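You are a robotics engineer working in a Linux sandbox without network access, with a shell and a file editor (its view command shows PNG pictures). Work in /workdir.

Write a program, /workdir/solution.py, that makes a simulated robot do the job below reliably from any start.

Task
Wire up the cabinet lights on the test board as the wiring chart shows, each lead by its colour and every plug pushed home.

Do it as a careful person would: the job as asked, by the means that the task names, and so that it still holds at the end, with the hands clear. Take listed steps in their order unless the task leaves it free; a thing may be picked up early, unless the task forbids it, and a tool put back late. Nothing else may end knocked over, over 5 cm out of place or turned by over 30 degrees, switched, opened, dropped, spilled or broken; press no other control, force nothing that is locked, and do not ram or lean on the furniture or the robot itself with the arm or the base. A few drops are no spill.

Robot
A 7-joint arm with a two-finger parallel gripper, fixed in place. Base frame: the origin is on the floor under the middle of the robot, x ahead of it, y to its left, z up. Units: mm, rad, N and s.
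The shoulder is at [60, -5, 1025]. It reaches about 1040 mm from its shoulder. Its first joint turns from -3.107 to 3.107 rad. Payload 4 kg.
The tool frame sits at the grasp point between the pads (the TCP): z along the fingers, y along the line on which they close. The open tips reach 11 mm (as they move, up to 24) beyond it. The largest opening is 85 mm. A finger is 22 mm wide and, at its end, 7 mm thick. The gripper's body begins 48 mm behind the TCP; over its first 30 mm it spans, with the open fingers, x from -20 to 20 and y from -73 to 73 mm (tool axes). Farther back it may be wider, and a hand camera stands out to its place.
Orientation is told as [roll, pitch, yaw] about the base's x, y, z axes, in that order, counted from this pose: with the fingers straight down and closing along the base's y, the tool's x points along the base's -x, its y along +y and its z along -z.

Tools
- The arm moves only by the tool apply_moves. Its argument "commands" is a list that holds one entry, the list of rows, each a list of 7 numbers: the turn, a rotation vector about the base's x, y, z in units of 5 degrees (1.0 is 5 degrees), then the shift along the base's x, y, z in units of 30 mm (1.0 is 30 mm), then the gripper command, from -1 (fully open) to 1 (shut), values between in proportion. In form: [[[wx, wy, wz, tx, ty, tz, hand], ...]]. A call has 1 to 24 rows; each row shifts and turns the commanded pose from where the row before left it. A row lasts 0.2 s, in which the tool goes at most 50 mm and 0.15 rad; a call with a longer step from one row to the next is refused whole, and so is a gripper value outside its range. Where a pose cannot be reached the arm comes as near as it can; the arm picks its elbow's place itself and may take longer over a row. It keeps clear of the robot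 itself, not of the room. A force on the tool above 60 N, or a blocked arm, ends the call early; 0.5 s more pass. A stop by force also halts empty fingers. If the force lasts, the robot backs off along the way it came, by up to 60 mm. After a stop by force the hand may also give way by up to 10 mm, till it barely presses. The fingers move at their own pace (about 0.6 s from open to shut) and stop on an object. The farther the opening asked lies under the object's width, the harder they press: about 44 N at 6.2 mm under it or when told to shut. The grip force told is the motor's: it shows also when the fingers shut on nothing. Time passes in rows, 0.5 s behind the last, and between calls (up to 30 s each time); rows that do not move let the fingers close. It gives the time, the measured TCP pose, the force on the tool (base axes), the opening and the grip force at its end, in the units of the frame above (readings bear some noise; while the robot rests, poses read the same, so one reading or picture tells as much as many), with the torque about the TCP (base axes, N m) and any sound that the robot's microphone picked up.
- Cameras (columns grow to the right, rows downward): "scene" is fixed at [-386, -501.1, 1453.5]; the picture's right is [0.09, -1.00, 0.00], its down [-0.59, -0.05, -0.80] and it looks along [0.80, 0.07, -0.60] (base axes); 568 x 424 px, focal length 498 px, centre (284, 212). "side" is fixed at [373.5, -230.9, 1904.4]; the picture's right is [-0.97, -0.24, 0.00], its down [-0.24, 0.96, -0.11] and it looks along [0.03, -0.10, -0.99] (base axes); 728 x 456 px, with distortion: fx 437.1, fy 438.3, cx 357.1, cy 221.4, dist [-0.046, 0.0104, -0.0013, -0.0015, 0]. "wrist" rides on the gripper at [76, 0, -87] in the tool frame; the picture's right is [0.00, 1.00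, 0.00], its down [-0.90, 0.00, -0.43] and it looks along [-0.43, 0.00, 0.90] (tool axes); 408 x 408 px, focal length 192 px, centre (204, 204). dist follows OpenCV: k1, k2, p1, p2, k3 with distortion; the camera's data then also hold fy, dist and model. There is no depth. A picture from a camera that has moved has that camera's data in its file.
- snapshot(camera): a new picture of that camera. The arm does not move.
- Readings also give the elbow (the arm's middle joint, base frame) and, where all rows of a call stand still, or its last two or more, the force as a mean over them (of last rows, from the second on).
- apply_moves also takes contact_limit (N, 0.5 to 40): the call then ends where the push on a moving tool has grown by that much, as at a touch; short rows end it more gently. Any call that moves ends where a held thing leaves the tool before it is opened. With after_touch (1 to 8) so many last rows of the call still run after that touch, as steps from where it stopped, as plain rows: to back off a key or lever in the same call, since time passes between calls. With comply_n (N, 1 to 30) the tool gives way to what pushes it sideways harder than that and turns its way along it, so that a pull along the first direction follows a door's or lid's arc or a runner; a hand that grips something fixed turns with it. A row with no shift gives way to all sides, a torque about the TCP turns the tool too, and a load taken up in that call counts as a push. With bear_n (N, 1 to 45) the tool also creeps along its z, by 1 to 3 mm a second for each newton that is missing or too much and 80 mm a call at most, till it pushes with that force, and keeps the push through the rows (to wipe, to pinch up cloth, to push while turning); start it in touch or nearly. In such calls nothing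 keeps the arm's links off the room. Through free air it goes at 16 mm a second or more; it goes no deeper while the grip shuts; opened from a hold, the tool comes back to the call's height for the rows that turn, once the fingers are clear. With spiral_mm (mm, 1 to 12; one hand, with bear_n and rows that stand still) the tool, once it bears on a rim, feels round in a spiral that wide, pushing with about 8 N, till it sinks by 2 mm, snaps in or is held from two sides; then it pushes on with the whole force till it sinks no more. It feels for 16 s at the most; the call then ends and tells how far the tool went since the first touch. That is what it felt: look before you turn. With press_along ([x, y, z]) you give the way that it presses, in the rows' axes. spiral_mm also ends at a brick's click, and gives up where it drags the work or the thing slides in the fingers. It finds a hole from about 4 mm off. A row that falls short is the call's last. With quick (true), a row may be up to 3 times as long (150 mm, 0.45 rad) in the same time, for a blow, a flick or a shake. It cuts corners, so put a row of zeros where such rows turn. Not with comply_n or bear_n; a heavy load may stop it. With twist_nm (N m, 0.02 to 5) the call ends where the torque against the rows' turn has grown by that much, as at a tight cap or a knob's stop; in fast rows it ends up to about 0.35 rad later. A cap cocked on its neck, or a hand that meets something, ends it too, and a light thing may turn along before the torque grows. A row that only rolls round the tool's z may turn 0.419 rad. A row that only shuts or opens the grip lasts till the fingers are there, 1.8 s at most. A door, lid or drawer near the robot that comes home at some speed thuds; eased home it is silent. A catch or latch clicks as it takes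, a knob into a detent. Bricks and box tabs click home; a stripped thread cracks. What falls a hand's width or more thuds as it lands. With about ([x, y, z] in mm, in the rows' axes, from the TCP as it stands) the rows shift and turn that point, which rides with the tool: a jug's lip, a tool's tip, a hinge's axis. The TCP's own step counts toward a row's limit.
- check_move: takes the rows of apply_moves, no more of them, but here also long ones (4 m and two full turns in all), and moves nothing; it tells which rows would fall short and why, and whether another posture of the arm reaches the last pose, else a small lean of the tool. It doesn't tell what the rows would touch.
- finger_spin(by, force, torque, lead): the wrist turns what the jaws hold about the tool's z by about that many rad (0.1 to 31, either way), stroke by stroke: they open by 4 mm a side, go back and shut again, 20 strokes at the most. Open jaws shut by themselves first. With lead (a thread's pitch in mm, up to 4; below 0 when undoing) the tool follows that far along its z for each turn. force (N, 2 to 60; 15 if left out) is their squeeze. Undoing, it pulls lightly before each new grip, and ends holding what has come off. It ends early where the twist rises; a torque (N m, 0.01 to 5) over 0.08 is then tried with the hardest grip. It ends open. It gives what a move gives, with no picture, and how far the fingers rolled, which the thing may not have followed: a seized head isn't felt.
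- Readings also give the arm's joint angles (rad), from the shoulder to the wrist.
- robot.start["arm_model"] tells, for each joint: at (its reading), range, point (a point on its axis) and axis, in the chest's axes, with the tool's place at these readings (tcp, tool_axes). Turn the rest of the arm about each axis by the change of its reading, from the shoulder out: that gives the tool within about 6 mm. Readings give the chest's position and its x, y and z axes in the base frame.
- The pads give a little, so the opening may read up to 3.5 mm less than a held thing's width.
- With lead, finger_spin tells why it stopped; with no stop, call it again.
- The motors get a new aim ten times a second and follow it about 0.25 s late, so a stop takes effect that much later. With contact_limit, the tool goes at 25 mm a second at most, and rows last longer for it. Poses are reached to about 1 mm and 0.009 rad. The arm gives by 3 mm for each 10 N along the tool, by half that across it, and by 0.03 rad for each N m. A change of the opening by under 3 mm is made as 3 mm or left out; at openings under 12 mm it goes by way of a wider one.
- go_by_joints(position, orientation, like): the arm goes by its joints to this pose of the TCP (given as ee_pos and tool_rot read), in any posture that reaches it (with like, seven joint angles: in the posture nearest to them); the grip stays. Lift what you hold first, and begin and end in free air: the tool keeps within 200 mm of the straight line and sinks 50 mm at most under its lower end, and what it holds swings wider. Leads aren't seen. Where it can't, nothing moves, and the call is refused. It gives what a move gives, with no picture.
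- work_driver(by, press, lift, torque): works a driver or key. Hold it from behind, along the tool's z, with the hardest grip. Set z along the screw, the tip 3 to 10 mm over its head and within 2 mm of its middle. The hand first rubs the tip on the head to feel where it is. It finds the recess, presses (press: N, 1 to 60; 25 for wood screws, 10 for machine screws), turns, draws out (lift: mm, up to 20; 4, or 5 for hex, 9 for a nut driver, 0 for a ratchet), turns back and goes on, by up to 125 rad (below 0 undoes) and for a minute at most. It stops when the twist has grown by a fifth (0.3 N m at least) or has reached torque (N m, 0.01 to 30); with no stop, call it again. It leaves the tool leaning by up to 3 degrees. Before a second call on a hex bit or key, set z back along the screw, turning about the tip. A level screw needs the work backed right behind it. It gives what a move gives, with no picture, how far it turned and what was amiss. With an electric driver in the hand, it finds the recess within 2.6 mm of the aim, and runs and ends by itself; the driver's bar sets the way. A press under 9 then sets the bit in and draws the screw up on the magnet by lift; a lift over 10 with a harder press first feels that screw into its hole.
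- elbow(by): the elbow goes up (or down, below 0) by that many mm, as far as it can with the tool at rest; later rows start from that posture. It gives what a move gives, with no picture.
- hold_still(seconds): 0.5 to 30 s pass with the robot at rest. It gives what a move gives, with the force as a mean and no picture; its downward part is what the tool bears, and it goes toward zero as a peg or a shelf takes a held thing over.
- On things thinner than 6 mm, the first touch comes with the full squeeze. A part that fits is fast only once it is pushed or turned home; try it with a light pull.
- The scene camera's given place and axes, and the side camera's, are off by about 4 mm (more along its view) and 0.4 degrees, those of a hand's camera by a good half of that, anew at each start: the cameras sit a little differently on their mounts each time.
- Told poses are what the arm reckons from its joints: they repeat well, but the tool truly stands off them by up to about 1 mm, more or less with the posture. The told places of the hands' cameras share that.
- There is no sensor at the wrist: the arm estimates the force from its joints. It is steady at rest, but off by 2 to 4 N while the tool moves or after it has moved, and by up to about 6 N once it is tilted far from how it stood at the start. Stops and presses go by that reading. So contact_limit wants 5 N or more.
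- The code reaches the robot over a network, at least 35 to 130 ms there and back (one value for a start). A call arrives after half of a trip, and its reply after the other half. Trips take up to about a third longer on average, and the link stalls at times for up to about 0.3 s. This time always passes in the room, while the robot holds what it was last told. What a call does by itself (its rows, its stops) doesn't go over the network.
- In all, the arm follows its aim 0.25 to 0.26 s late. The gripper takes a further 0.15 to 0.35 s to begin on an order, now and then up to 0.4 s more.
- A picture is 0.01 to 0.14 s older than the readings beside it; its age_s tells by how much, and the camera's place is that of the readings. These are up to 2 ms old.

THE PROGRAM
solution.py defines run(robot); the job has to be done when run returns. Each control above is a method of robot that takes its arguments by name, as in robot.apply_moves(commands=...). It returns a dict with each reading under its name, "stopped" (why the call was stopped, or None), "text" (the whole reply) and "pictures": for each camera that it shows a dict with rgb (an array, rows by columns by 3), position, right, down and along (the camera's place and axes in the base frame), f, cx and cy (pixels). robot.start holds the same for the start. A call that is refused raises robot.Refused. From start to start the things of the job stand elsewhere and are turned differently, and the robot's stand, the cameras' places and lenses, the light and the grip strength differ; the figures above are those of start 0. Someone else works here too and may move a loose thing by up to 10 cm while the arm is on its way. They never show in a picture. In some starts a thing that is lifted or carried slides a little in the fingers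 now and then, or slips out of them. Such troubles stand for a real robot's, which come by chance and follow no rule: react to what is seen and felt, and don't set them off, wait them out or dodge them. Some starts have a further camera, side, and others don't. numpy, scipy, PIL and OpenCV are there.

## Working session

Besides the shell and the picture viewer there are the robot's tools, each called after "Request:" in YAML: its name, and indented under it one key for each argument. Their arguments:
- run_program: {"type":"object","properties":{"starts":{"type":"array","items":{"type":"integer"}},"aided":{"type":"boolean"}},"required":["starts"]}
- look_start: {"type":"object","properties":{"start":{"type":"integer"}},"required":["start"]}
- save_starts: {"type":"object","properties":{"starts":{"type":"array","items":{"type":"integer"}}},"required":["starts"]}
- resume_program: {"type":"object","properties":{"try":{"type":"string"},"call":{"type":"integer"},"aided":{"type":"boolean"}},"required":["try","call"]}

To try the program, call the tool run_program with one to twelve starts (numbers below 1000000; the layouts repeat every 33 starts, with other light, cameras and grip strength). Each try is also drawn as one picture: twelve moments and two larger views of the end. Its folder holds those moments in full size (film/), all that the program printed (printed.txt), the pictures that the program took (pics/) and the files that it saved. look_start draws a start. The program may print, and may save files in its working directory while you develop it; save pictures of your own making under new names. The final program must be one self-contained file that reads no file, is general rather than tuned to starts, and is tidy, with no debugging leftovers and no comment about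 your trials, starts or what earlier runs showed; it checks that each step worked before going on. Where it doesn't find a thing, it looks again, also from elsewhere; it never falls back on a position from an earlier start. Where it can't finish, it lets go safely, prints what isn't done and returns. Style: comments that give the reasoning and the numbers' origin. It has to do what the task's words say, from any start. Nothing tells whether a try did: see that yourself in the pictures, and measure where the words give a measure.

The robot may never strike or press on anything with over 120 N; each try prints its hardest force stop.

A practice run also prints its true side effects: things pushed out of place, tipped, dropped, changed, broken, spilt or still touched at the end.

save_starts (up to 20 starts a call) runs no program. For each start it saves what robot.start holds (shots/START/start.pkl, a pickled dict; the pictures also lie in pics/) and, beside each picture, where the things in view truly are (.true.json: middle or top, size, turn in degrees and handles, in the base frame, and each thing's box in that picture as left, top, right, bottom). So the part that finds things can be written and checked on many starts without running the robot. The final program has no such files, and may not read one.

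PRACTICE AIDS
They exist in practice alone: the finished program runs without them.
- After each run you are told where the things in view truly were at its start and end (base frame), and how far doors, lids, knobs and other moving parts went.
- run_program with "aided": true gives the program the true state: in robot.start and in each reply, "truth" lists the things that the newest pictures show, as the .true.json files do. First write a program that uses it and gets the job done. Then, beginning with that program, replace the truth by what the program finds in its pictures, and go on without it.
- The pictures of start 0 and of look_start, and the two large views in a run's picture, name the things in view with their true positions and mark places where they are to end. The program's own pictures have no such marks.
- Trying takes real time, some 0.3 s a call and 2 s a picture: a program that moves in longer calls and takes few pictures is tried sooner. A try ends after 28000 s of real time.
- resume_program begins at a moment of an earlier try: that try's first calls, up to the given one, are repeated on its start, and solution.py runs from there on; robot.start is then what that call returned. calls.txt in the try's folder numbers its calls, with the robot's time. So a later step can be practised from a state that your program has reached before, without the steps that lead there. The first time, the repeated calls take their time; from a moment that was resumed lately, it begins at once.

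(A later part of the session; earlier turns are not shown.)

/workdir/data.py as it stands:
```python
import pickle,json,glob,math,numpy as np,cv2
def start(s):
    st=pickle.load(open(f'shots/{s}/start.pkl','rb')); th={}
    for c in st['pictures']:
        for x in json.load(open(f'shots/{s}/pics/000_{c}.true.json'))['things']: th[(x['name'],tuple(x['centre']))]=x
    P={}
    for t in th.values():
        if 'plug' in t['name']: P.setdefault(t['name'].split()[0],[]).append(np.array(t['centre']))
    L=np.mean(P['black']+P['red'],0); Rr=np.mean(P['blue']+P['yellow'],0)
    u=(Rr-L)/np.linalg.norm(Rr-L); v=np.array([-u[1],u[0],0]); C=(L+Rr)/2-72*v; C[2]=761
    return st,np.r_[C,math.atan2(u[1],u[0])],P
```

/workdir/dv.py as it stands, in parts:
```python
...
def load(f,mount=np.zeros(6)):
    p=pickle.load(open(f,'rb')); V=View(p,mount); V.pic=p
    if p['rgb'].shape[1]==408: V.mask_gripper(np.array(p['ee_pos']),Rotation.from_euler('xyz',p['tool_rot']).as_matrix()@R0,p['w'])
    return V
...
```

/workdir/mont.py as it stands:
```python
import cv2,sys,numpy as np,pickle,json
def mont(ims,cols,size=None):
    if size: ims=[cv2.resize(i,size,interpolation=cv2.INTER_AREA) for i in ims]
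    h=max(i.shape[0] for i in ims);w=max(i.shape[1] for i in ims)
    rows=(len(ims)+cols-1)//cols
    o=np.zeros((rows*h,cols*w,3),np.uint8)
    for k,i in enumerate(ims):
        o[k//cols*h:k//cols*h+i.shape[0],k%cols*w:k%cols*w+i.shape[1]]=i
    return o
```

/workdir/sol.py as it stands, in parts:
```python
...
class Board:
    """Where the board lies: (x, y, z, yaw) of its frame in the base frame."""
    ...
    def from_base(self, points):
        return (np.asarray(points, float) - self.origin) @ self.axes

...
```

```bash
cd /workdir; grep -n -B8 -m1 "search_plug.*RAISED" runs/012_start31/log.txt | cut -c1-170; echo; grep -n -B16 "^connect (0)" runs/012_start21/log.txt | cut -c1-190; grep -B22 "^connect (0)" runs/012_start21/log.txt | grep TRUE;  for s in 22 23 12 31; do grep -B3 -E "^(bring|measure_plug|gap_at).*board isn" runs/012_start$s/log.txt | grep -E "pic|fit_board" | tr '\n' ' ' | sed 's/fit_board  -> //g; s/Board\[[^]]*\]//g'; echo; done
```

```text
172-  [101] pic 27 gap_at
173-fit_board  -> (Board[ 483.74 -454.26  760.7  -128.38], [], 0.86, 0)
174-fit_plug Plug([ 26.9 -33.6  20. ] az-1 dip0 m0.88) err[ 0.  -0.6  0.7] -1 tilt94
175-gap_at (4) -> 0.64
176-connect (4) -> None
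177-  [102] apply t178.3 [140.9   8.3 134.9] F [ 0.9 -1.2  0.1] w 27.9 q [-1.3  1.4 -1.9  0.7  1.7  1.9  3.1] 
178-  [103] apply t179.2 [145.7   6.  137.6] F [-0.6 -0.1 -0.3] w 27.9 q [-1.3  1.4 -1.9  0.7  1.7  1.9  3.1] 
179-  [104] apply t180.0 [151.1   3.2 138.6] F [ 0.  -1.  -1.6] w 27.9 q [-1.3  1.4 -1.9  0.7  1.7  1.9  3.1] 
180:search_plug (blue, 220.6) RAISED Setback("the hand didn't get where it should")

212-bring  -> None
213-  [122] apply t189.4 [-214.8  -50.9   39.5] F [ 1.2 -1.1  1.7] w 12.0 q [ 0.   0.8  0.7  1.8  2.5 -0.8  0.1] 
214-  [123] apply t190.1 [-215.5  -52.4   40.4] F [2.3 0.3 1.4] w 12.0 q [ 0.   0.8  0.7  1.8  2.5 -0.8  0.1] 
215-  [124] apply t190.8 [-214.6  -51.8   39. ] F [ 1.6 -1.2  1.3] w 12.0 q [ 0.   0.8  0.7  1.8  2.5 -0.9  0.1] 
216-  [125] pic 32 insert
217-   TRUE in hand [-3.1  0.3 18.3] board [-215.   -48.8   20.7] tilt 90 yaw 0
218-  [126] apply t195.4 [-213.8  -35.3   39.4] F [-0.2 -2.3 -0.4] w 12.0 q [ 0.   0.8  0.7  1.7  2.5 -0.9  0.1] stopped in row 20: the force on the tool changed by as much as was ask
219-push_home  -> 0.79
220-insert  -> None
221-  [127] apply t197.1 [-213.6  -34.7   39.1] F [ 1.  -1.6  1.3] w 27.6 q [ 0.   0.8  0.7  1.7  2.5 -0.9  0.1] 
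222-  [128] apply t198.3 [-214.1  -34.8   95.6] F [ 1.4 -0.8  0.4] w 27.6 q [ 0.   0.7  0.8  1.7  2.6 -1.   0. ] 
223-  [129] apply t199.4 [-214.7   58.2   86.4] F [0.9 0.  0. ] w 27.6 q [-0.1  0.9  0.7  1.3  2.5 -1.2  0. ] 
224-  [130] pic 33 gap_at
225-fit_board  -> (Board[ 357.1  -363.93  759.26 -141.38], [], 0.78, 0)
226-fit_plug Plug([-214.9  -30.7   20. ] az-0 dip-0 m0.69) err[ 1.9 -0.4 -1.7] 0 tilt90
227-gap_at (0) -> -2.27
228:connect (0) -> None
   TRUE in hand [-2.6  0.6 17.9] board [-160.7  -56.    53.7] tilt 90 yaw 0
   TRUE in hand [-3.1  0.3 18.3] board [-215.   -48.8   20.7] tilt 90 yaw 0
  [77] pic 20 bring (, [], 0.38, 4)   [242] pic 70 measure_plug (, [], 0.33, 1) 
  [183] pic 76 measure_plug (, [], 0.4, 0)   [452] pic 181 measure_plug (, [], 0.05, 1) 
  [343] pic 134 measure_plug (, [], 0.39, 2)   [349] pic 136 measure_plug (, [], 0.28, 2)   [389] pic 145 bring (, [], 0.32, 2)   [399] pic 149 measure_plug (, [], 0.37, 1) 
  [28] pic 9 bring (, [], 0.37, 4)   [212] pic 45 measure_plug (, [], 0.35, 1) 
```

```bash
cd /workdir; grep -E "apply|^[a-z_]* " runs/012_start31/log.txt | grep -vE "^(fit|loose)" | sed -n 72,100p | sed -E 's/F \[[^]]*\]//; s/ +/ /g' | cut -c1-110; python - <<'EOF'
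from dv import *
last=None
for f in sorted(glob.glob('runs/012_start21/*.pkl'))[30:]:
    p=pickle.load(open(f,'rb')); B=Board(p['board'])
    T=[tuple(B.from_base(t['centre']).round(-0).astype(int)) for t in p['truth'] if t['name']=='black plug']
    if T and (last is None or len(T)!=len(last) or np.abs(np.array(sorted(T))-sorted(last)).max()>4): print(f[-22:],np.array(T).tolist()); last=T
EOF
```

```text
 [54] apply t109.7 [194.6 -23.7 170.6] w 27.9 q [-0.9 1. 0.7 0.7 2.6 -1.5 0.7] 
 [55] pic 16 search_plug
 [56] hold_ t111.0 [194.9 -23.8 170.5] w 27.9 q [-0.9 1. 0.7 0.7 2.6 -1.5 0.7] 
 [57] pic 17 search_plug
search_plug (yellow, 194.42) -> (Plug([ 15. -47.3 6. ] az-3 dip0 m0.85) err[ 0.4 0.5 -0.3] -0 tilt88)
 [58] apply t114.4 [-30.5 -47.3 97.5] w 27.9 q [-0.4 0.9 0.7 1.3 2.6 -1.2 0.5] 
 [59] pic 18 measure_plug
 [60] apply t116.5 [ 15.9 -48.6 65.9] w 27.9 q [-0.5 0.9 0.7 1.3 2.5 -1.1 0.5] 
 [61] pic 19 measure_plug
measure_plug -> Plug([ 15.4 -46.7 6. ] az-3 dip-0 m0.85) err[ 0.6 0.1 -0.3] -0 tilt88
 [62] apply t118.5 [ 15.1 -49.6 67.8] w 27.9 q [-0.5 0.9 0.7 1.3 2.5 -1.1 0.6] 
 [63] apply t119.3 [ 15. -47.5 67.2] w 27.9 q [-0.5 0.9 0.7 1.3 2.5 -1.1 0.6] 
 [64] apply t120.2 [ 15.4 -49.1 66.9] w 27.9 q [-0.5 0.9 0.7 1.3 2.5 -1.1 0.6] 
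 [65] apply t122.6 [ 15.5 -49.1 24.2] w 27.9 q [-0.5 1. 0.6 1.4 2.5 -1. 0.6] 
 [66] apply t124.7 [ 15.6 -48.9 24.7] w 11.9 q [-0.5 1. 0.7 1.4 2.5 -1. 0.6] 
grip (Plug([ 15.4 -46.7 6. ] az-3 dip-0 m0.85) err[ 0.6 0.1 -0.3] -0 tilt89) -> ([-2.27 0. 18.71], 0.0)
 [67] apply t125.9 [ 15.9 -49.6 70.6] w 11.9 q [-0.5 0.9 0.7 1.3 2.6 -1.1 0.6] 
 [68] apply t127.1 [ 90.4 -59.4 69.7] w 11.9 q [-0.7 0.9 0.7 1.3 2.6 -1.1 0.7] 
 [69] pic 20 bring
 TRUE in hand [-1.9 -0.9 17.4] board [ 91.2 -57.5 52.3] tilt 89 yaw 0
 [70] apply t128.5 [146.1 -58.9 55.6] w 11.9 q [-0.8 1. 0.7 1.2 2.6 -1.1 0.8] 
bring -> None
 [71] apply t129.6 [145.9 -52.2 38.8] w 11.9 q [-0.8 1. 0.7 1.2 2.5 -1.1 0.8] 
 [72] pic 21 insert
 TRUE in hand [-1.2 -0. 18.5] board [146. -51.1 20.3] tilt 89 yaw 0
 [73] apply t134.2 [146.3 -34.2 38.5] w 11.9 q [-0.8 1. 0.7 1.1 2.5 -1.2 0.7] stopped in row 20: the force on 
push_home -> -1.02
insert -> None
 [74] apply t136.1 [145.7 -33.6 38.7] w 27.9 q [-0.8 1. 0.7 1.1 2.5 -1.2 0.7] 
_start21/031_bring.pkl [[-259, -121, 9], [-161, -56, 54]]
start21/032_insert.pkl [[-266, -121, 8], [-215, -49, 21]]
start21/033_gap_at.pkl [[-283, -112, 8], [-215, -32, 22]]
_start21/065_bring.pkl [[-174, -57, 54], [-215, -33, 22]]
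start21/066_insert.pkl [[-120, -50, 22], [-215, -33, 22]]
start21/067_gap_at.pkl [[-119, -33, 22], [-215, -33, 22]]
21/088_search_plug.pkl [[-121, -33, 22], [-216, -38, 19]]
_start21/091_bring.pkl [[-121, -33, 22], [-224, -48, 9]]
```

```bash
cd /workdir && ls && wc -l src/* && cat src/a_model.py src/b_view.py
```

```text
ba1.pkl
ba1.py
base.py
build.sh
data.py
dv.py
ex.py
geo.py
lg.sh
log.txt
mont.py
pics
runs
shots
show.py
sol.py
solution.py
src
start0
t1.py
t2.py
t3.py
v
   82 src/a_model.py
   98 src/b_view.py
  178 src/c_board.py
  145 src/d_plug.py
  127 src/f_arm.py
  329 src/g_job.py
   78 src/z_dev.py
 1037 total
"""Wires up the cabinet-light test board: eight plugs, each into the socket of its colour.

Lengths are in mm, angles in rad. The board's frame has its origin in the middle of its top
face: u runs along the row of sockets (left to right for someone facing them), v is the way
a plug goes in, and z is up.
"""
import math

import cv2
import numpy as np
from scipy.ndimage import map_coordinates
from scipy.optimize import least_squares
from scipy.spatial.transform import Rotation

# ---------------------------------------------------------------------------------------------
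# The parts' own dimensions, as measured on them. Where they stand is found in the pictures.
# ---------------------------------------------------------------------------------------------

# Solid blocks, each as its (u, v, z) low corner and high corner. The first is the wooden board.
BLOCKS = np.array([
    [[-465, -128, -21], [465, 128, 0]],
    [[-265, -20, 0], [-165, 46, 40]],  # LED driver
    [[-141, -20, 0], [-59, 46, 40]],  # door sensor
    [[-34, -20, 0], [86, 46, 40]],  # splitter
    [[114, -20, 0], [178, 46, 40]],  # puck light
    [[214, -20, 0], [258, 46, 40]],  # the bar light's inlet
    [[-202, 50, 0], [258, 86, 20]],  # bar light
], float)
ROUNDING = 2.5  # radius of the blocks' edges
TABLE_Z = BLOCKS[0, 0, 2]

# The sockets' mouths, left to right as the chart draws them too.
SOCKET_NAMES = ("driver OUT", "sensor IN", "sensor OUT", "splitter IN",
                "splitter A", "splitter B", "puck light IN", "bar light IN")
SOCKETS = np.array([[u, -20, 20] for u in (-215, -119, -81, -12, 26, 64, 146, 236)], float)
ON_BLACK = (1, 2)  # on the black sensor only a socket's pale rim shows

# A plug: a 12 x 12 x 26 body, a 10 mm barrel ahead of it and a 10 mm cord sleeve behind.
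PLUG_HALF_WIDTH = 6.0
PLUG_HALF_LENGTH = 13.0
BARREL_LENGTH = 10.0
COLOURS = ("black", "red", "yellow", "blue")

UP = np.array([0.0, 0.0, 1.0])


def turn(rotvec):
    return Rotation.from_rotvec(rotvec).as_matrix()


def heading(angle):
    return np.array([math.cos(angle), math.sin(angle), 0.0])


def wrapped(angle):
    return (angle + math.pi) % (2 * math.pi) - math.pi


class Board:
    """Where the board lies: (x, y, z, yaw) of its frame in the base frame."""

    def __init__(self, pose):
        self.pose = np.array(pose, float)
        self.origin, self.yaw = self.pose[:3], self.pose[3]
        self.axes = turn(self.yaw * UP)

    def to_base(self, points):
        return np.asarray(points, float) @ self.axes.T + self.origin

    def from_base(self, points):
        return (np.asarray(points, float) - self.origin) @ self.axes

    def first_hit(self, eye, rays):
        """For rays from the eye (base frame): which block each meets first (-1: none), how far."""
        slopes = rays @ self.axes
        slopes = np.where(np.abs(slopes) < 1e-9, 1e-9, slopes)
        crossings = (BLOCKS - self.from_base(eye)) / slopes[:, None, None, :]
        enter, leave = crossings.min(2).max(2), crossings.max(2).min(2)
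        distance = np.where((enter < leave) & (enter > 0), enter, np.inf)
        nearest = distance.min(1)
        return np.where(np.isfinite(nearest), distance.argmin(1), -1), nearest


# ---------------------------------------------------------------------------------------------
# Pictures
# ---------------------------------------------------------------------------------------------

def ramp(values, zero, one):
    return np.clip((values - zero) / (one - zero), 0, 1)


class View:
    """A picture with its camera. mount is the camera's true shift and turn, in its own axes."""

    def __init__(self, picture, mount=np.zeros(6)):
        self.focal = float(picture["f"])
        # The given centre counts from a pixel's corner, array indices from its middle.
        self.centre = np.array([picture["cx"], picture["cy"]], float) - 0.5
        rgb = np.ascontiguousarray(picture["rgb"])
        if picture.get("dist") is not None:
            ideal = np.array([[self.focal, 0, self.centre[0]], [0, self.focal, self.centre[1]], [0, 0, 1]])
            lens = ideal.copy()
            lens[1, 1] = picture.get("fy", self.focal)
            rgb = cv2.undistort(rgb, lens, np.array(picture["dist"], float), None, ideal)
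        self.rgb = rgb.astype(np.float32)
        self.told_eye = np.array(picture["position"], float)
        self.told_axes = np.array([picture["right"], picture["down"], picture["along"]], float).T
        self.clear = np.ones(rgb.shape[:2], np.float32)  # 0 where the gripper is in the way
        # Colour ratios don't change with shadow or exposure. The 4 tames the grain in the dark.
        logs = np.log(cv2.GaussianBlur(self.rgb, (0, 0), 0.7) + 4)
        self.red_by_blue = logs[..., 0] - logs[..., 2]
        self.red_by_green = logs[..., 0] - logs[..., 1]
        self.set_mount(mount)

    def set_mount(self, mount):
        self.eye = self.told_eye + self.told_axes @ mount[:3]
        self.axes = self.told_axes @ turn(mount[3:])

    def project(self, points):
        local = (np.asarray(points, float) - self.eye) @ self.axes
        return local[..., :2] / np.maximum(local[..., 2:], 1e-3) * self.focal + self.centre

    def rays(self, pixels):
        flat = (np.asarray(pixels, float) - self.centre) / self.focal
        rays = np.concatenate([flat, np.ones_like(flat[..., :1])], -1) @ self.axes.T
        return rays / np.linalg.norm(rays, axis=-1, keepdims=True)

    @staticmethod
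    def at(image, pixels):
        """The image's values at these pixels; 0 outside it."""
        return map_coordinates(image, [pixels[..., 1], pixels[..., 0]], order=1)

    def shows(self, pixels):
        return self.at(self.clear, pixels) > 0.99

    def mask_gripper(self, tcp, tool_axes, opening):
        """Blanks out each finger, its linkage and the palm: boxes in the tool frame, with a margin."""
        gap = opening / 2 - 1
        tip = 25 - 12 * (opening / 85) ** 2  # the tips stand out 24 when shut, 11 when wide open
        parts = [[(12, gap, tip), (12, gap + 10, tip), (12, gap, tip - 40), (13, gap + 18, tip - 38)],
                 [(13, gap, tip - 38), (12, gap + 31, tip - 45), (12, 75, -50), (20, 75, -75), (20, 10, -60)],
                 [(20, 0, -50), (20, 40, -50), (20, 0, -75), (20, 40, -75)]]
        for part in parts:
            for side in (1, -1):
                corners = np.array([(x * sign, y * side, z) for x, y, z in part for sign in (1, -1)])
                outline = cv2.convexHull(self.project(corners @ tool_axes.T + tcp).round().astype(np.int32))
                cv2.fillConvexPoly(self.clear, outline, 0)

    def woodness(self):
        """1 on wood, 0 elsewhere. ln(red/blue) is 0.43 to 0.65 on the board and under 0.12 on grey."""
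        return ramp(self.red_by_blue, 0.18, 0.33) * (self.red_by_blue < 1.0) * (self.red_by_green < 0.45)

    def likeness(self, colour, board):
        """How much each pixel has a lead's colour (0 to 1), and where that can be told at all.

        Each ramp lies midway between the lead's colour ratio and that of the wood or the grey table.
        """
        if colour == "yellow":
            return ramp(self.red_by_blue, 0.75, 1.15) * ramp(self.red_by_green, 0.7, 0.5), self.clear
        if colour == "red":
            return ramp(self.red_by_green, 0.4, 0.8), self.clear
        if colour == "blue":
            return ramp(self.red_by_blue, 0.0, -0.5), self.clear
        # Black has no hue. On the wood it shows as a lack of warmth (its top can shine as bright as
        # the table), on the table as much darker than that. Against the devices it can't be told.
        red = self.rgb[..., 0]
        pixels = np.indices(red.shape)[::-1].reshape(2, -1).T
        block = board.first_hit(self.eye, self.rays(pixels))[0].reshape(red.shape)

        def against(image, surface):
            level = cv2.morphologyEx(cv2.blur(image, (5, 5)) * surface, cv2.MORPH_CLOSE, np.ones((35, 35)))
            return image / np.maximum(level, 1e-3)

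        wood = cv2.erode((block == 0).astype(np.float32), np.ones((5, 5)))
        warmth = against(np.minimum(self.red_by_blue, 0.6), wood)  # shaded wood keeps its warmth
        on_wood = wood * np.maximum(ramp(warmth, 0.7, 0.45), ramp(against(red, wood), 0.7, 0.45) * ramp(warmth, 1.0, 0.85))
        on_table = ramp(against(red, block < 0), 0.75, 0.55) * (block < 0) * (self.red_by_blue < 0.35)
        on_table = cv2.morphologyEx(on_table, cv2.MORPH_CLOSE, np.ones((7, 7)))
        return np.maximum(on_wood, on_table) * ramp(self.red_by_blue, -0.5, -0.3), self.clear * (wood + (block < 0))
```

```bash
cd /workdir && cat src/c_board.py src/d_plug.py
```

```text
# ---------------------------------------------------------------------------------------------
# Finding the board
# ---------------------------------------------------------------------------------------------

def search_board(views, heights):
    """The best match of 'a wooden oblong of the board's size with no wood round it', and its score.

    The pictures are laid flat on a level plane; only at the right height has the oblong its true
    size. A perfect match scores 1.
    """
    cell = 10.0
    axis = np.arange(-1300, 1301, cell)  # the arm's reach plus half the board's length
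    x, y = np.meshgrid(axis, axis)
    du, dv = np.meshgrid(*[np.arange(-540, 541, cell)] * 2)
    yaws = np.radians(np.arange(0, 180, 2.5))
    spectra = []
    for yaw in yaws:
        u = np.abs(du * math.cos(yaw) + dv * math.sin(yaw))
        v = np.abs(dv * math.cos(yaw) - du * math.sin(yaw))
        outside = np.maximum(u - BLOCKS[0, 1, 0], v - BLOCKS[0, 1, 1])
        wood = (outside < 0) & ((u > 290) | (v > 95))  # the devices take up the middle
        ring = (outside > 10) & (outside < 50)
        pattern = wood / wood.sum() - ring / ring.sum()
        spectra.append(np.conj(np.fft.rfft2(pattern, (288, 288))))
    maps = [(view.woodness() - 0.5) * view.clear for view in views]
    best, pose = -1.0, None
    for z in heights:
        plane = np.stack([x, y, np.full_like(x, z)], -1)
        flat = sum(view.at(image, view.project(plane)) for view, image in zip(views, maps))
        spectrum = np.fft.rfft2(np.clip(flat, -0.5, 0.5), (288, 288))
        fitting = len(axis) - len(du) + 1
        for yaw, pattern in zip(yaws, spectra):
            score = np.fft.irfft2(spectrum * pattern)[:fitting, :fitting]
            row, column = np.unravel_index(score.argmax(), score.shape)
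            if score[row, column] > best:
                best = score[row, column]
                pose = [axis[column + len(du) // 2], axis[row + len(du) // 2], z, yaw]
    if heading(pose[3] + math.pi / 2)[:2] @ pose[:2] < 0:  # the sockets face the robot
        pose[3] -= math.pi
    return Board(pose), best


def block_edges():
    """Points every 8 mm along all edges of the blocks: place, direction and the edge's number."""
    points, directions, numbers = [], [], []
    for block in BLOCKS:
        for along in range(3):
            a, b = (along + 1) % 3, (along + 2) % 3
            for i, j in ((0, 0), (0, 1), (1, 0), (1, 1)):
                number = len(numbers) and numbers[-1] + 1
                for t in np.arange(block[0, along] + 6, block[1, along] - 5, 8):  # corners are rounded
                    point = np.zeros(3)
                    point[[along, a, b]] = t, block[i, a], block[j, b]
                    points.append(point)
                    directions.append(np.eye(3)[along])
                    numbers.append(number)
    return np.array(points), np.array(directions), np.array(numbers)


EDGE_POINTS, EDGE_DIRECTIONS, EDGE_NUMBERS = block_edges()


def peak_offset(before, peak, after):
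    """Where the parabola through three neighbouring values peaks, from the middle one."""
    return 0.5 * (before - after) / np.minimum(before + after - 2 * peak, -1e-9)


def find_edges(view, board, reach):
    """Looks across each edge where wood should end, up to reach px either way, for where it does.

    Gives the sightings as rows (u, v, z, column, row, normal x, normal y, error in px), and the
    number of places that were looked at.
    """
    points = board.to_base(EDGE_POINTS)
    pixels = view.project(points)
    tangent = view.project(board.to_base(EDGE_POINTS + EDGE_DIRECTIONS)) - pixels
    normal = tangent[:, ::-1] * [1, -1] / (np.linalg.norm(tangent, axis=1, keepdims=True) + 1e-9)
    wood = [board.first_hit(view.eye, view.rays(pixels + side * normal))[0] == 0 for side in (3, 0.2, -0.2, -3)]
    unhidden = board.first_hit(view.eye, view.rays(pixels))[1] > np.linalg.norm(points - view.eye, axis=1) - 1
    normal *= np.where(wood[0], 1, -1)[:, None]  # now it points into the wood
    keep = ((wood[0] == wood[1]) & (wood[1] != wood[2]) & (wood[2] == wood[3]) & unhidden
            & view.shows(pixels + 5 * normal) & view.shows(pixels - 5 * normal))
    pixels, normal = pixels[keep], normal[keep]
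    steps = np.arange(-reach - 3, reach + 3.1, 0.5)
    lines = pixels[:, None] + steps[:, None] * normal[:, None]
    # Red minus blue mixes linearly at an edge, so its steepest rise is unbiased; the colour ratio
    # 3 px to either side tells an end of the wood from a shadow's edge or a cord.
    warmth = view.at(cv2.GaussianBlur(view.rgb[..., 0] - view.rgb[..., 2], (0, 0), 1.0), lines)
    ratio, seen = view.at(view.red_by_blue, lines), view.shows(lines)
    rise = np.gradient(warmth, axis=1)
    inner, outer = ratio[:, 12:], ratio[:, :-12]
    likely = (inner > 0.3) & (inner < 1.0) & (inner - outer > 0.15) & (outer > -0.4) & seen[:, 12:] & seen[:, :-12]
    best = np.where(likely, rise[:, 6:-6], 0).argmax(1) + 6
    n = np.arange(len(best))
    before, peak, after = rise[n, best - 1], rise[n, best], rise[n, best + 1]
    found = likely[n, best - 6] & (peak >= np.maximum(before, after))
    offset = steps[best] + 0.5 * peak_offset(before, peak, after)
    # A rounded edge shows inside the sharp one, most so when it is seen along its diagonal.
    numbers, sight = EDGE_NUMBERS[keep], EDGE_POINTS[keep] - board.from_base(view.eye)
    across = np.cross(sight, EDGE_DIRECTIONS[keep])
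    inset = ROUNDING * (np.abs(across).sum(1) / np.linalg.norm(across, axis=1) - 1)
    offset += inset * view.focal / np.linalg.norm(sight, axis=1)
    # Contact shadow shifts a whole edge by some 0.7 px, so its points don't average out.
    error = 0.7 * np.sqrt(np.bincount(numbers, minlength=1)[numbers])
    rows = np.column_stack([EDGE_POINTS[keep], pixels + offset[:, None] * normal, normal, error])
    return rows[found], len(rows)


def find_sockets(view, board, empty, reach):
    """Finds the empty sockets' mouths within reach mm; rows as from find_edges, two a socket."""
    cell = 0.25
    radius = np.hypot(*np.meshgrid(*[np.arange(-6, 6.01, cell)] * 2))
    span = np.arange(-6 - reach, 6.01 + reach, cell)
    du, dz = np.meshgrid(span, span)
    grey = view.rgb.mean(2)
    rows = []
    for k in empty:
        patch = view.project(board.to_base(SOCKETS[k] + np.stack([du, 0 * du, dz], -1)))
        sight = SOCKETS[k] - board.from_base(view.eye)
        # A mouth seen flatter than about 17 degrees is a mere slit.
        if sight[1] < 0.3 * np.linalg.norm(sight) or not view.shows(patch[::8, ::8]).all():
            continue
        # The hole is 6.6 mm wide, its rim 8.2 mm. A thin rim never matches as well as a disc.
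        pattern, needed = ((radius > 3.1) & (radius < 4.1), 0.7) if k in ON_BLACK else (radius > 3.3, 0.87)
        match = cv2.matchTemplate(view.at(grey, patch), cv2.GaussianBlur(pattern.astype(np.float32), (0, 0), 2),
                                  cv2.TM_CCOEFF_NORMED)
        _, score, _, (i, j) = cv2.minMaxLoc(match)
        if score < needed or min(i, j) == 0 or max(i, j) == len(match) - 1:
            continue
        shift = np.array([i + peak_offset(*match[j, i - 1:i + 2]), j + peak_offset(*match[j - 1:j + 2, i])])
        shift = shift * cell - reach
        pixel = view.project(board.to_base(SOCKETS[k] + [shift[0], 0, shift[1]]))
        rows += [[*SOCKETS[k], *pixel, *normal, 0.2] for normal in ((1, 0), (0, 1))]
    return np.array(rows).reshape(-1, 8)


def misses(view, board, rows):
    """By how many px each sighting lies off the model."""
    return ((view.project(board.to_base(rows[:, :3])) - rows[:, 3:5]) * rows[:, 5:7]).sum(1)


def fit_board(views, board, leeway, empty=(), mount=None, reaches=(12, 6, 3, 3)):
    """Draws the model onto the edges and sockets that the views show, with a narrowing search.

    leeway is how far x, y, z and yaw may be off. With mount, that of the hand camera is fitted
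    as well. Gives the board, the mount, the share of the edges that fit and the sockets seen.
    """
    guess = board.pose
    state = np.concatenate([guess, [] if mount is None else mount])
    # The hand camera sits off its given place by about 2.3 mm and 0.23 degrees.
    prior = np.concatenate([guess, np.zeros(6)])[:len(state)]
    spread = np.concatenate([leeway, [2.3] * 3, [0.004] * 3])[:len(state)]

    def adopt(values):
        if mount is not None:
            for view in views:
                view.set_mount(values[4:])
        return Board(values[:4])

    for reach in reaches:
        board = adopt(state)
        edges, expected = zip(*[find_edges(view, board, reach) for view in views])
        mouths = [find_sockets(view, board, empty if reach <= 6 else (), 4) for view in views]
        sightings = [np.vstack(pair) for pair in zip(edges, mouths)]

        def residuals(values):
            trial, parts = adopt(values), [(values - prior) / spread]
            for view, rows in zip(views, sightings):
                off = misses(view, trial, rows)
                parts.append(off / np.sqrt(1 + (off * 3 / reach) ** 2) ** 0.8 / rows[:, 7])  # strays count little
            return np.concatenate(parts)

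        state = least_squares(residuals, state, x_scale=spread, max_nfev=25).x
    board = adopt(state)
    fitting = sum((np.abs(misses(view, board, rows)) < 2).sum() for view, rows in zip(views, edges))
    return board, state[4:], fitting / max(sum(expected), 20), sum(map(len, mouths)) // 2


# ---------------------------------------------------------------------------------------------
# Finding plugs
# ---------------------------------------------------------------------------------------------

class Plug:
    """A plug's pose in the base frame: its body's middle, where it points, how far its nose dips."""

    def __init__(self, middle, azimuth, dip=0.0, match=0.0):
        self.middle, self.azimuth, self.dip, self.match = np.array(middle, float), azimuth, dip, match
        self.axes = turn(azimuth * UP) @ turn([0, dip, 0])  # x along the barrel, z up


def plug_parts():
    """The corners of the plug's convex parts, in its own axes: body, sleeve, a stub of cord, barrel."""
    half = np.array([PLUG_HALF_LENGTH, PLUG_HALF_WIDTH, PLUG_HALF_WIDTH])
    signs = np.array([(x, y, z) for x in (1, -1) for y in (1, -1) for z in (1, -1)])
    body = np.vstack([signs * (half - 1.3 * (1 - face)) for face in np.eye(3)])  # 1.3 mm bevels

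    def cone(*rings):
        angles = np.arange(10) * math.pi / 5
        return np.array([(x, r * math.cos(a), r * math.sin(a)) for x, r in rings for a in angles])

    return body, cone((-13, 4), (-23, 2.8)), cone((-23, 1.9), (-45, 1.9)), cone((13, 2.7), (22, 2.7))


PLUG_PARTS = plug_parts()


def outside_outline(view, parts, middle, axes, pixels):
    """How many px each pixel lies outside the plug's outline (below 0: inside)."""
    distances = []
    for part in parts:
        corners = view.project(part @ axes.T + middle)
        hull = corners[cv2.convexHull(corners.astype(np.float32), returnPoints=False)[:, 0]]
        sides = np.roll(hull, -1, 0) - hull
        normals = sides[:, ::-1] * [1, -1] / (np.linalg.norm(sides, axis=1, keepdims=True) + 1e-9)
        distances.append((pixels @ normals.T - (hull * normals).sum(1)).max(1))
    return np.min(distances, 0)


def fit_outline(sights, colour, pose_of, spread):
    """Fits the plug's outline to the coloured pixels of sights, each (view, likeness, usable).

    pose_of turns the unknowns, which start at 0 and are expected within spread, into the plug's
    middle and axes. Gives them, and the share by which outline and colour overlap (1 is perfect).
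    """
    # 12 mm round the plug, up to where the cord may begin to bend away.
    near = np.array([(x, y, z) for x in (-33, 28) for y in (-13, 13) for z in (-6, 6)], float)
    parts = PLUG_PARTS if colour == "black" else PLUG_PARTS[:3]  # the steel barrel lacks hue, as black does
    values = np.zeros(len(spread))
    for blur in (2.0, 0.8):  # px; the soft outline pulls from afar, the sharp one is exact
        middle, axes = pose_of(values)
        samples = []
        for view, likeness, usable in sights:
            region = np.zeros(usable.shape, np.uint8)
            cv2.fillConvexPoly(region, cv2.convexHull(view.project(near @ axes.T + middle).round().astype(np.int32)), 1)
            rows, columns = np.nonzero(region * usable)
            if len(rows) < 60:
                return values, 0.0
            softened = cv2.GaussianBlur(likeness, (0, 0), blur - 0.5)
            samples.append((view, np.column_stack([columns, rows]).astype(float), softened[rows, columns]))

        def drawn(trial):
            pose = pose_of(trial)
            return np.concatenate([0.5 - 0.5 * np.tanh(outside_outline(view, parts, *pose, pixels) / blur)
                                   for view, pixels, _ in samples])

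        seen = np.concatenate([sample[2] for sample in samples])
        values = least_squares(lambda trial: np.concatenate([drawn(trial) - seen, trial / spread]), values,
                               x_scale=spread, max_nfev=12).x
    model = drawn(values)
    return values, np.minimum(model, seen).sum() / max(np.maximum(model, seen).sum(), 1.0)


def fit_plug(sights, colour, guess):
    """The plug near the guess. Its height and dip are left free only with views from two sides."""
    def plug_of(values):
        return Plug(guess.middle + values[:3], guess.azimuth + values[3], guess.dip + values[4])

    def pose_of(values):
        plug = plug_of(values)
        return plug.middle, plug.axes

    spread = [10, 10, 10, 0.5, 0.2] if len(sights) > 1 else [10, 10, 0.02, 0.5, 0.001]
    values, overlap = fit_outline(sights, colour, pose_of, np.array(spread))
    plug = plug_of(values)
    # What can't be seen is no evidence: the match falls with the hidden share of the plug's axis.
    spine = plug.middle + np.arange(-25, 18, 3)[:, None] * plug.axes[:, 0]
    plug.match = overlap * max(view.at(usable, view.project(spine)).mean() for view, _, usable in sights)
    return plug


def resting_place(view, board, point):
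    """Where a plug seen towards this point lies: on the board, else on the table beside it."""
    ray = view.rays(view.project(point))
    for floor in (0.0, TABLE_Z):
        place = view.eye + ray * (board.origin[2] + floor + PLUG_HALF_WIDTH - view.eye[2]) / ray[2]
        if (np.abs(board.from_base(place)[:2]) < BLOCKS[0, 1, :2]).all():
            break
    return place


def find_plugs(view, board, colour, around, radius):
    """The plugs of this colour that the view shows near a point, best match first."""
    cell = 2.0
    axis = np.arange(-radius, radius + 1, cell)
    ray = around - view.eye
    centre = view.eye + ray * (board.origin[2] + PLUG_HALF_WIDTH - view.eye[2]) / ray[2]
    plane = centre + np.stack([*np.meshgrid(axis, axis), np.zeros((len(axis),) * 2)], -1)
    likeness, usable = view.likeness(colour, board)
    flat = view.at(likeness * usable, view.project(plane))
    # The pattern: a body, a cord behind it, and neither beside it or ahead. The gaps leave room for
    # the plug's sides, which show in a slanting view.
    dx, dy = np.meshgrid(*[np.arange(-36, 37, cell)] * 2)
    azimuths = np.radians(np.arange(0, 360, 10))
    scores = []
    for azimuth in azimuths:
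        ahead = dx * math.cos(azimuth) + dy * math.sin(azimuth)
        aside = np.abs(dy * math.cos(azimuth) - dx * math.sin(azimuth))
        body = (np.abs(ahead) < 13) & (aside < 6)
        cord = (ahead < -13) & (ahead > -34) & (aside < 2.5)
        beside = (ahead > -30) & (ahead < 16) & (aside > np.where(ahead < -20, 7, 10)) & (aside < 16)
        before = (ahead > 22) & (ahead < 34) & (aside < 6)
        pattern = 0.75 * (body / body.sum() - beside / beside.sum()) + 0.25 * (cord / cord.sum() - before / before.sum())
        scores.append(cv2.filter2D(flat, -1, pattern.astype(np.float32), borderType=cv2.BORDER_CONSTANT))
    best, way = np.max(scores, 0), np.argmax(scores, 0)
    plugs = []
    for _ in range(6):
        spot = np.unravel_index(best.argmax(), best.shape)
        if best[spot] < 0.5:  # a bare cord scores up to 0.45, a plug 0.6 and more
            break
        best[np.linalg.norm(plane - plane[spot], axis=2) < 20] = 0
        middle = resting_place(view, board, plane[spot])
        if (np.abs(board.from_base(middle)[:2]) > BLOCKS[0, 1, :2] + 130).any():
            continue  # farther from the board than a lead is likely to be pushed: the room's clutter
        plugs += [fit_plug([(view, likeness, usable)], colour, Plug(middle, azimuths[way[spot]] + flip)) for flip in (0, math.pi)]
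    distinct = []
    for plug in sorted(plugs, key=lambda found: -found.match):
        # A poorer match on a plug's own sleeve is no second plug.
        offsets = [(plug.middle - other.middle) @ other.axes for other in distinct]
        if plug.match > 0.6 and all(abs(ahead) > 28 or abs(aside) > 9 for ahead, aside, _ in offsets):
            distinct.append(plug)
    return distinct
```

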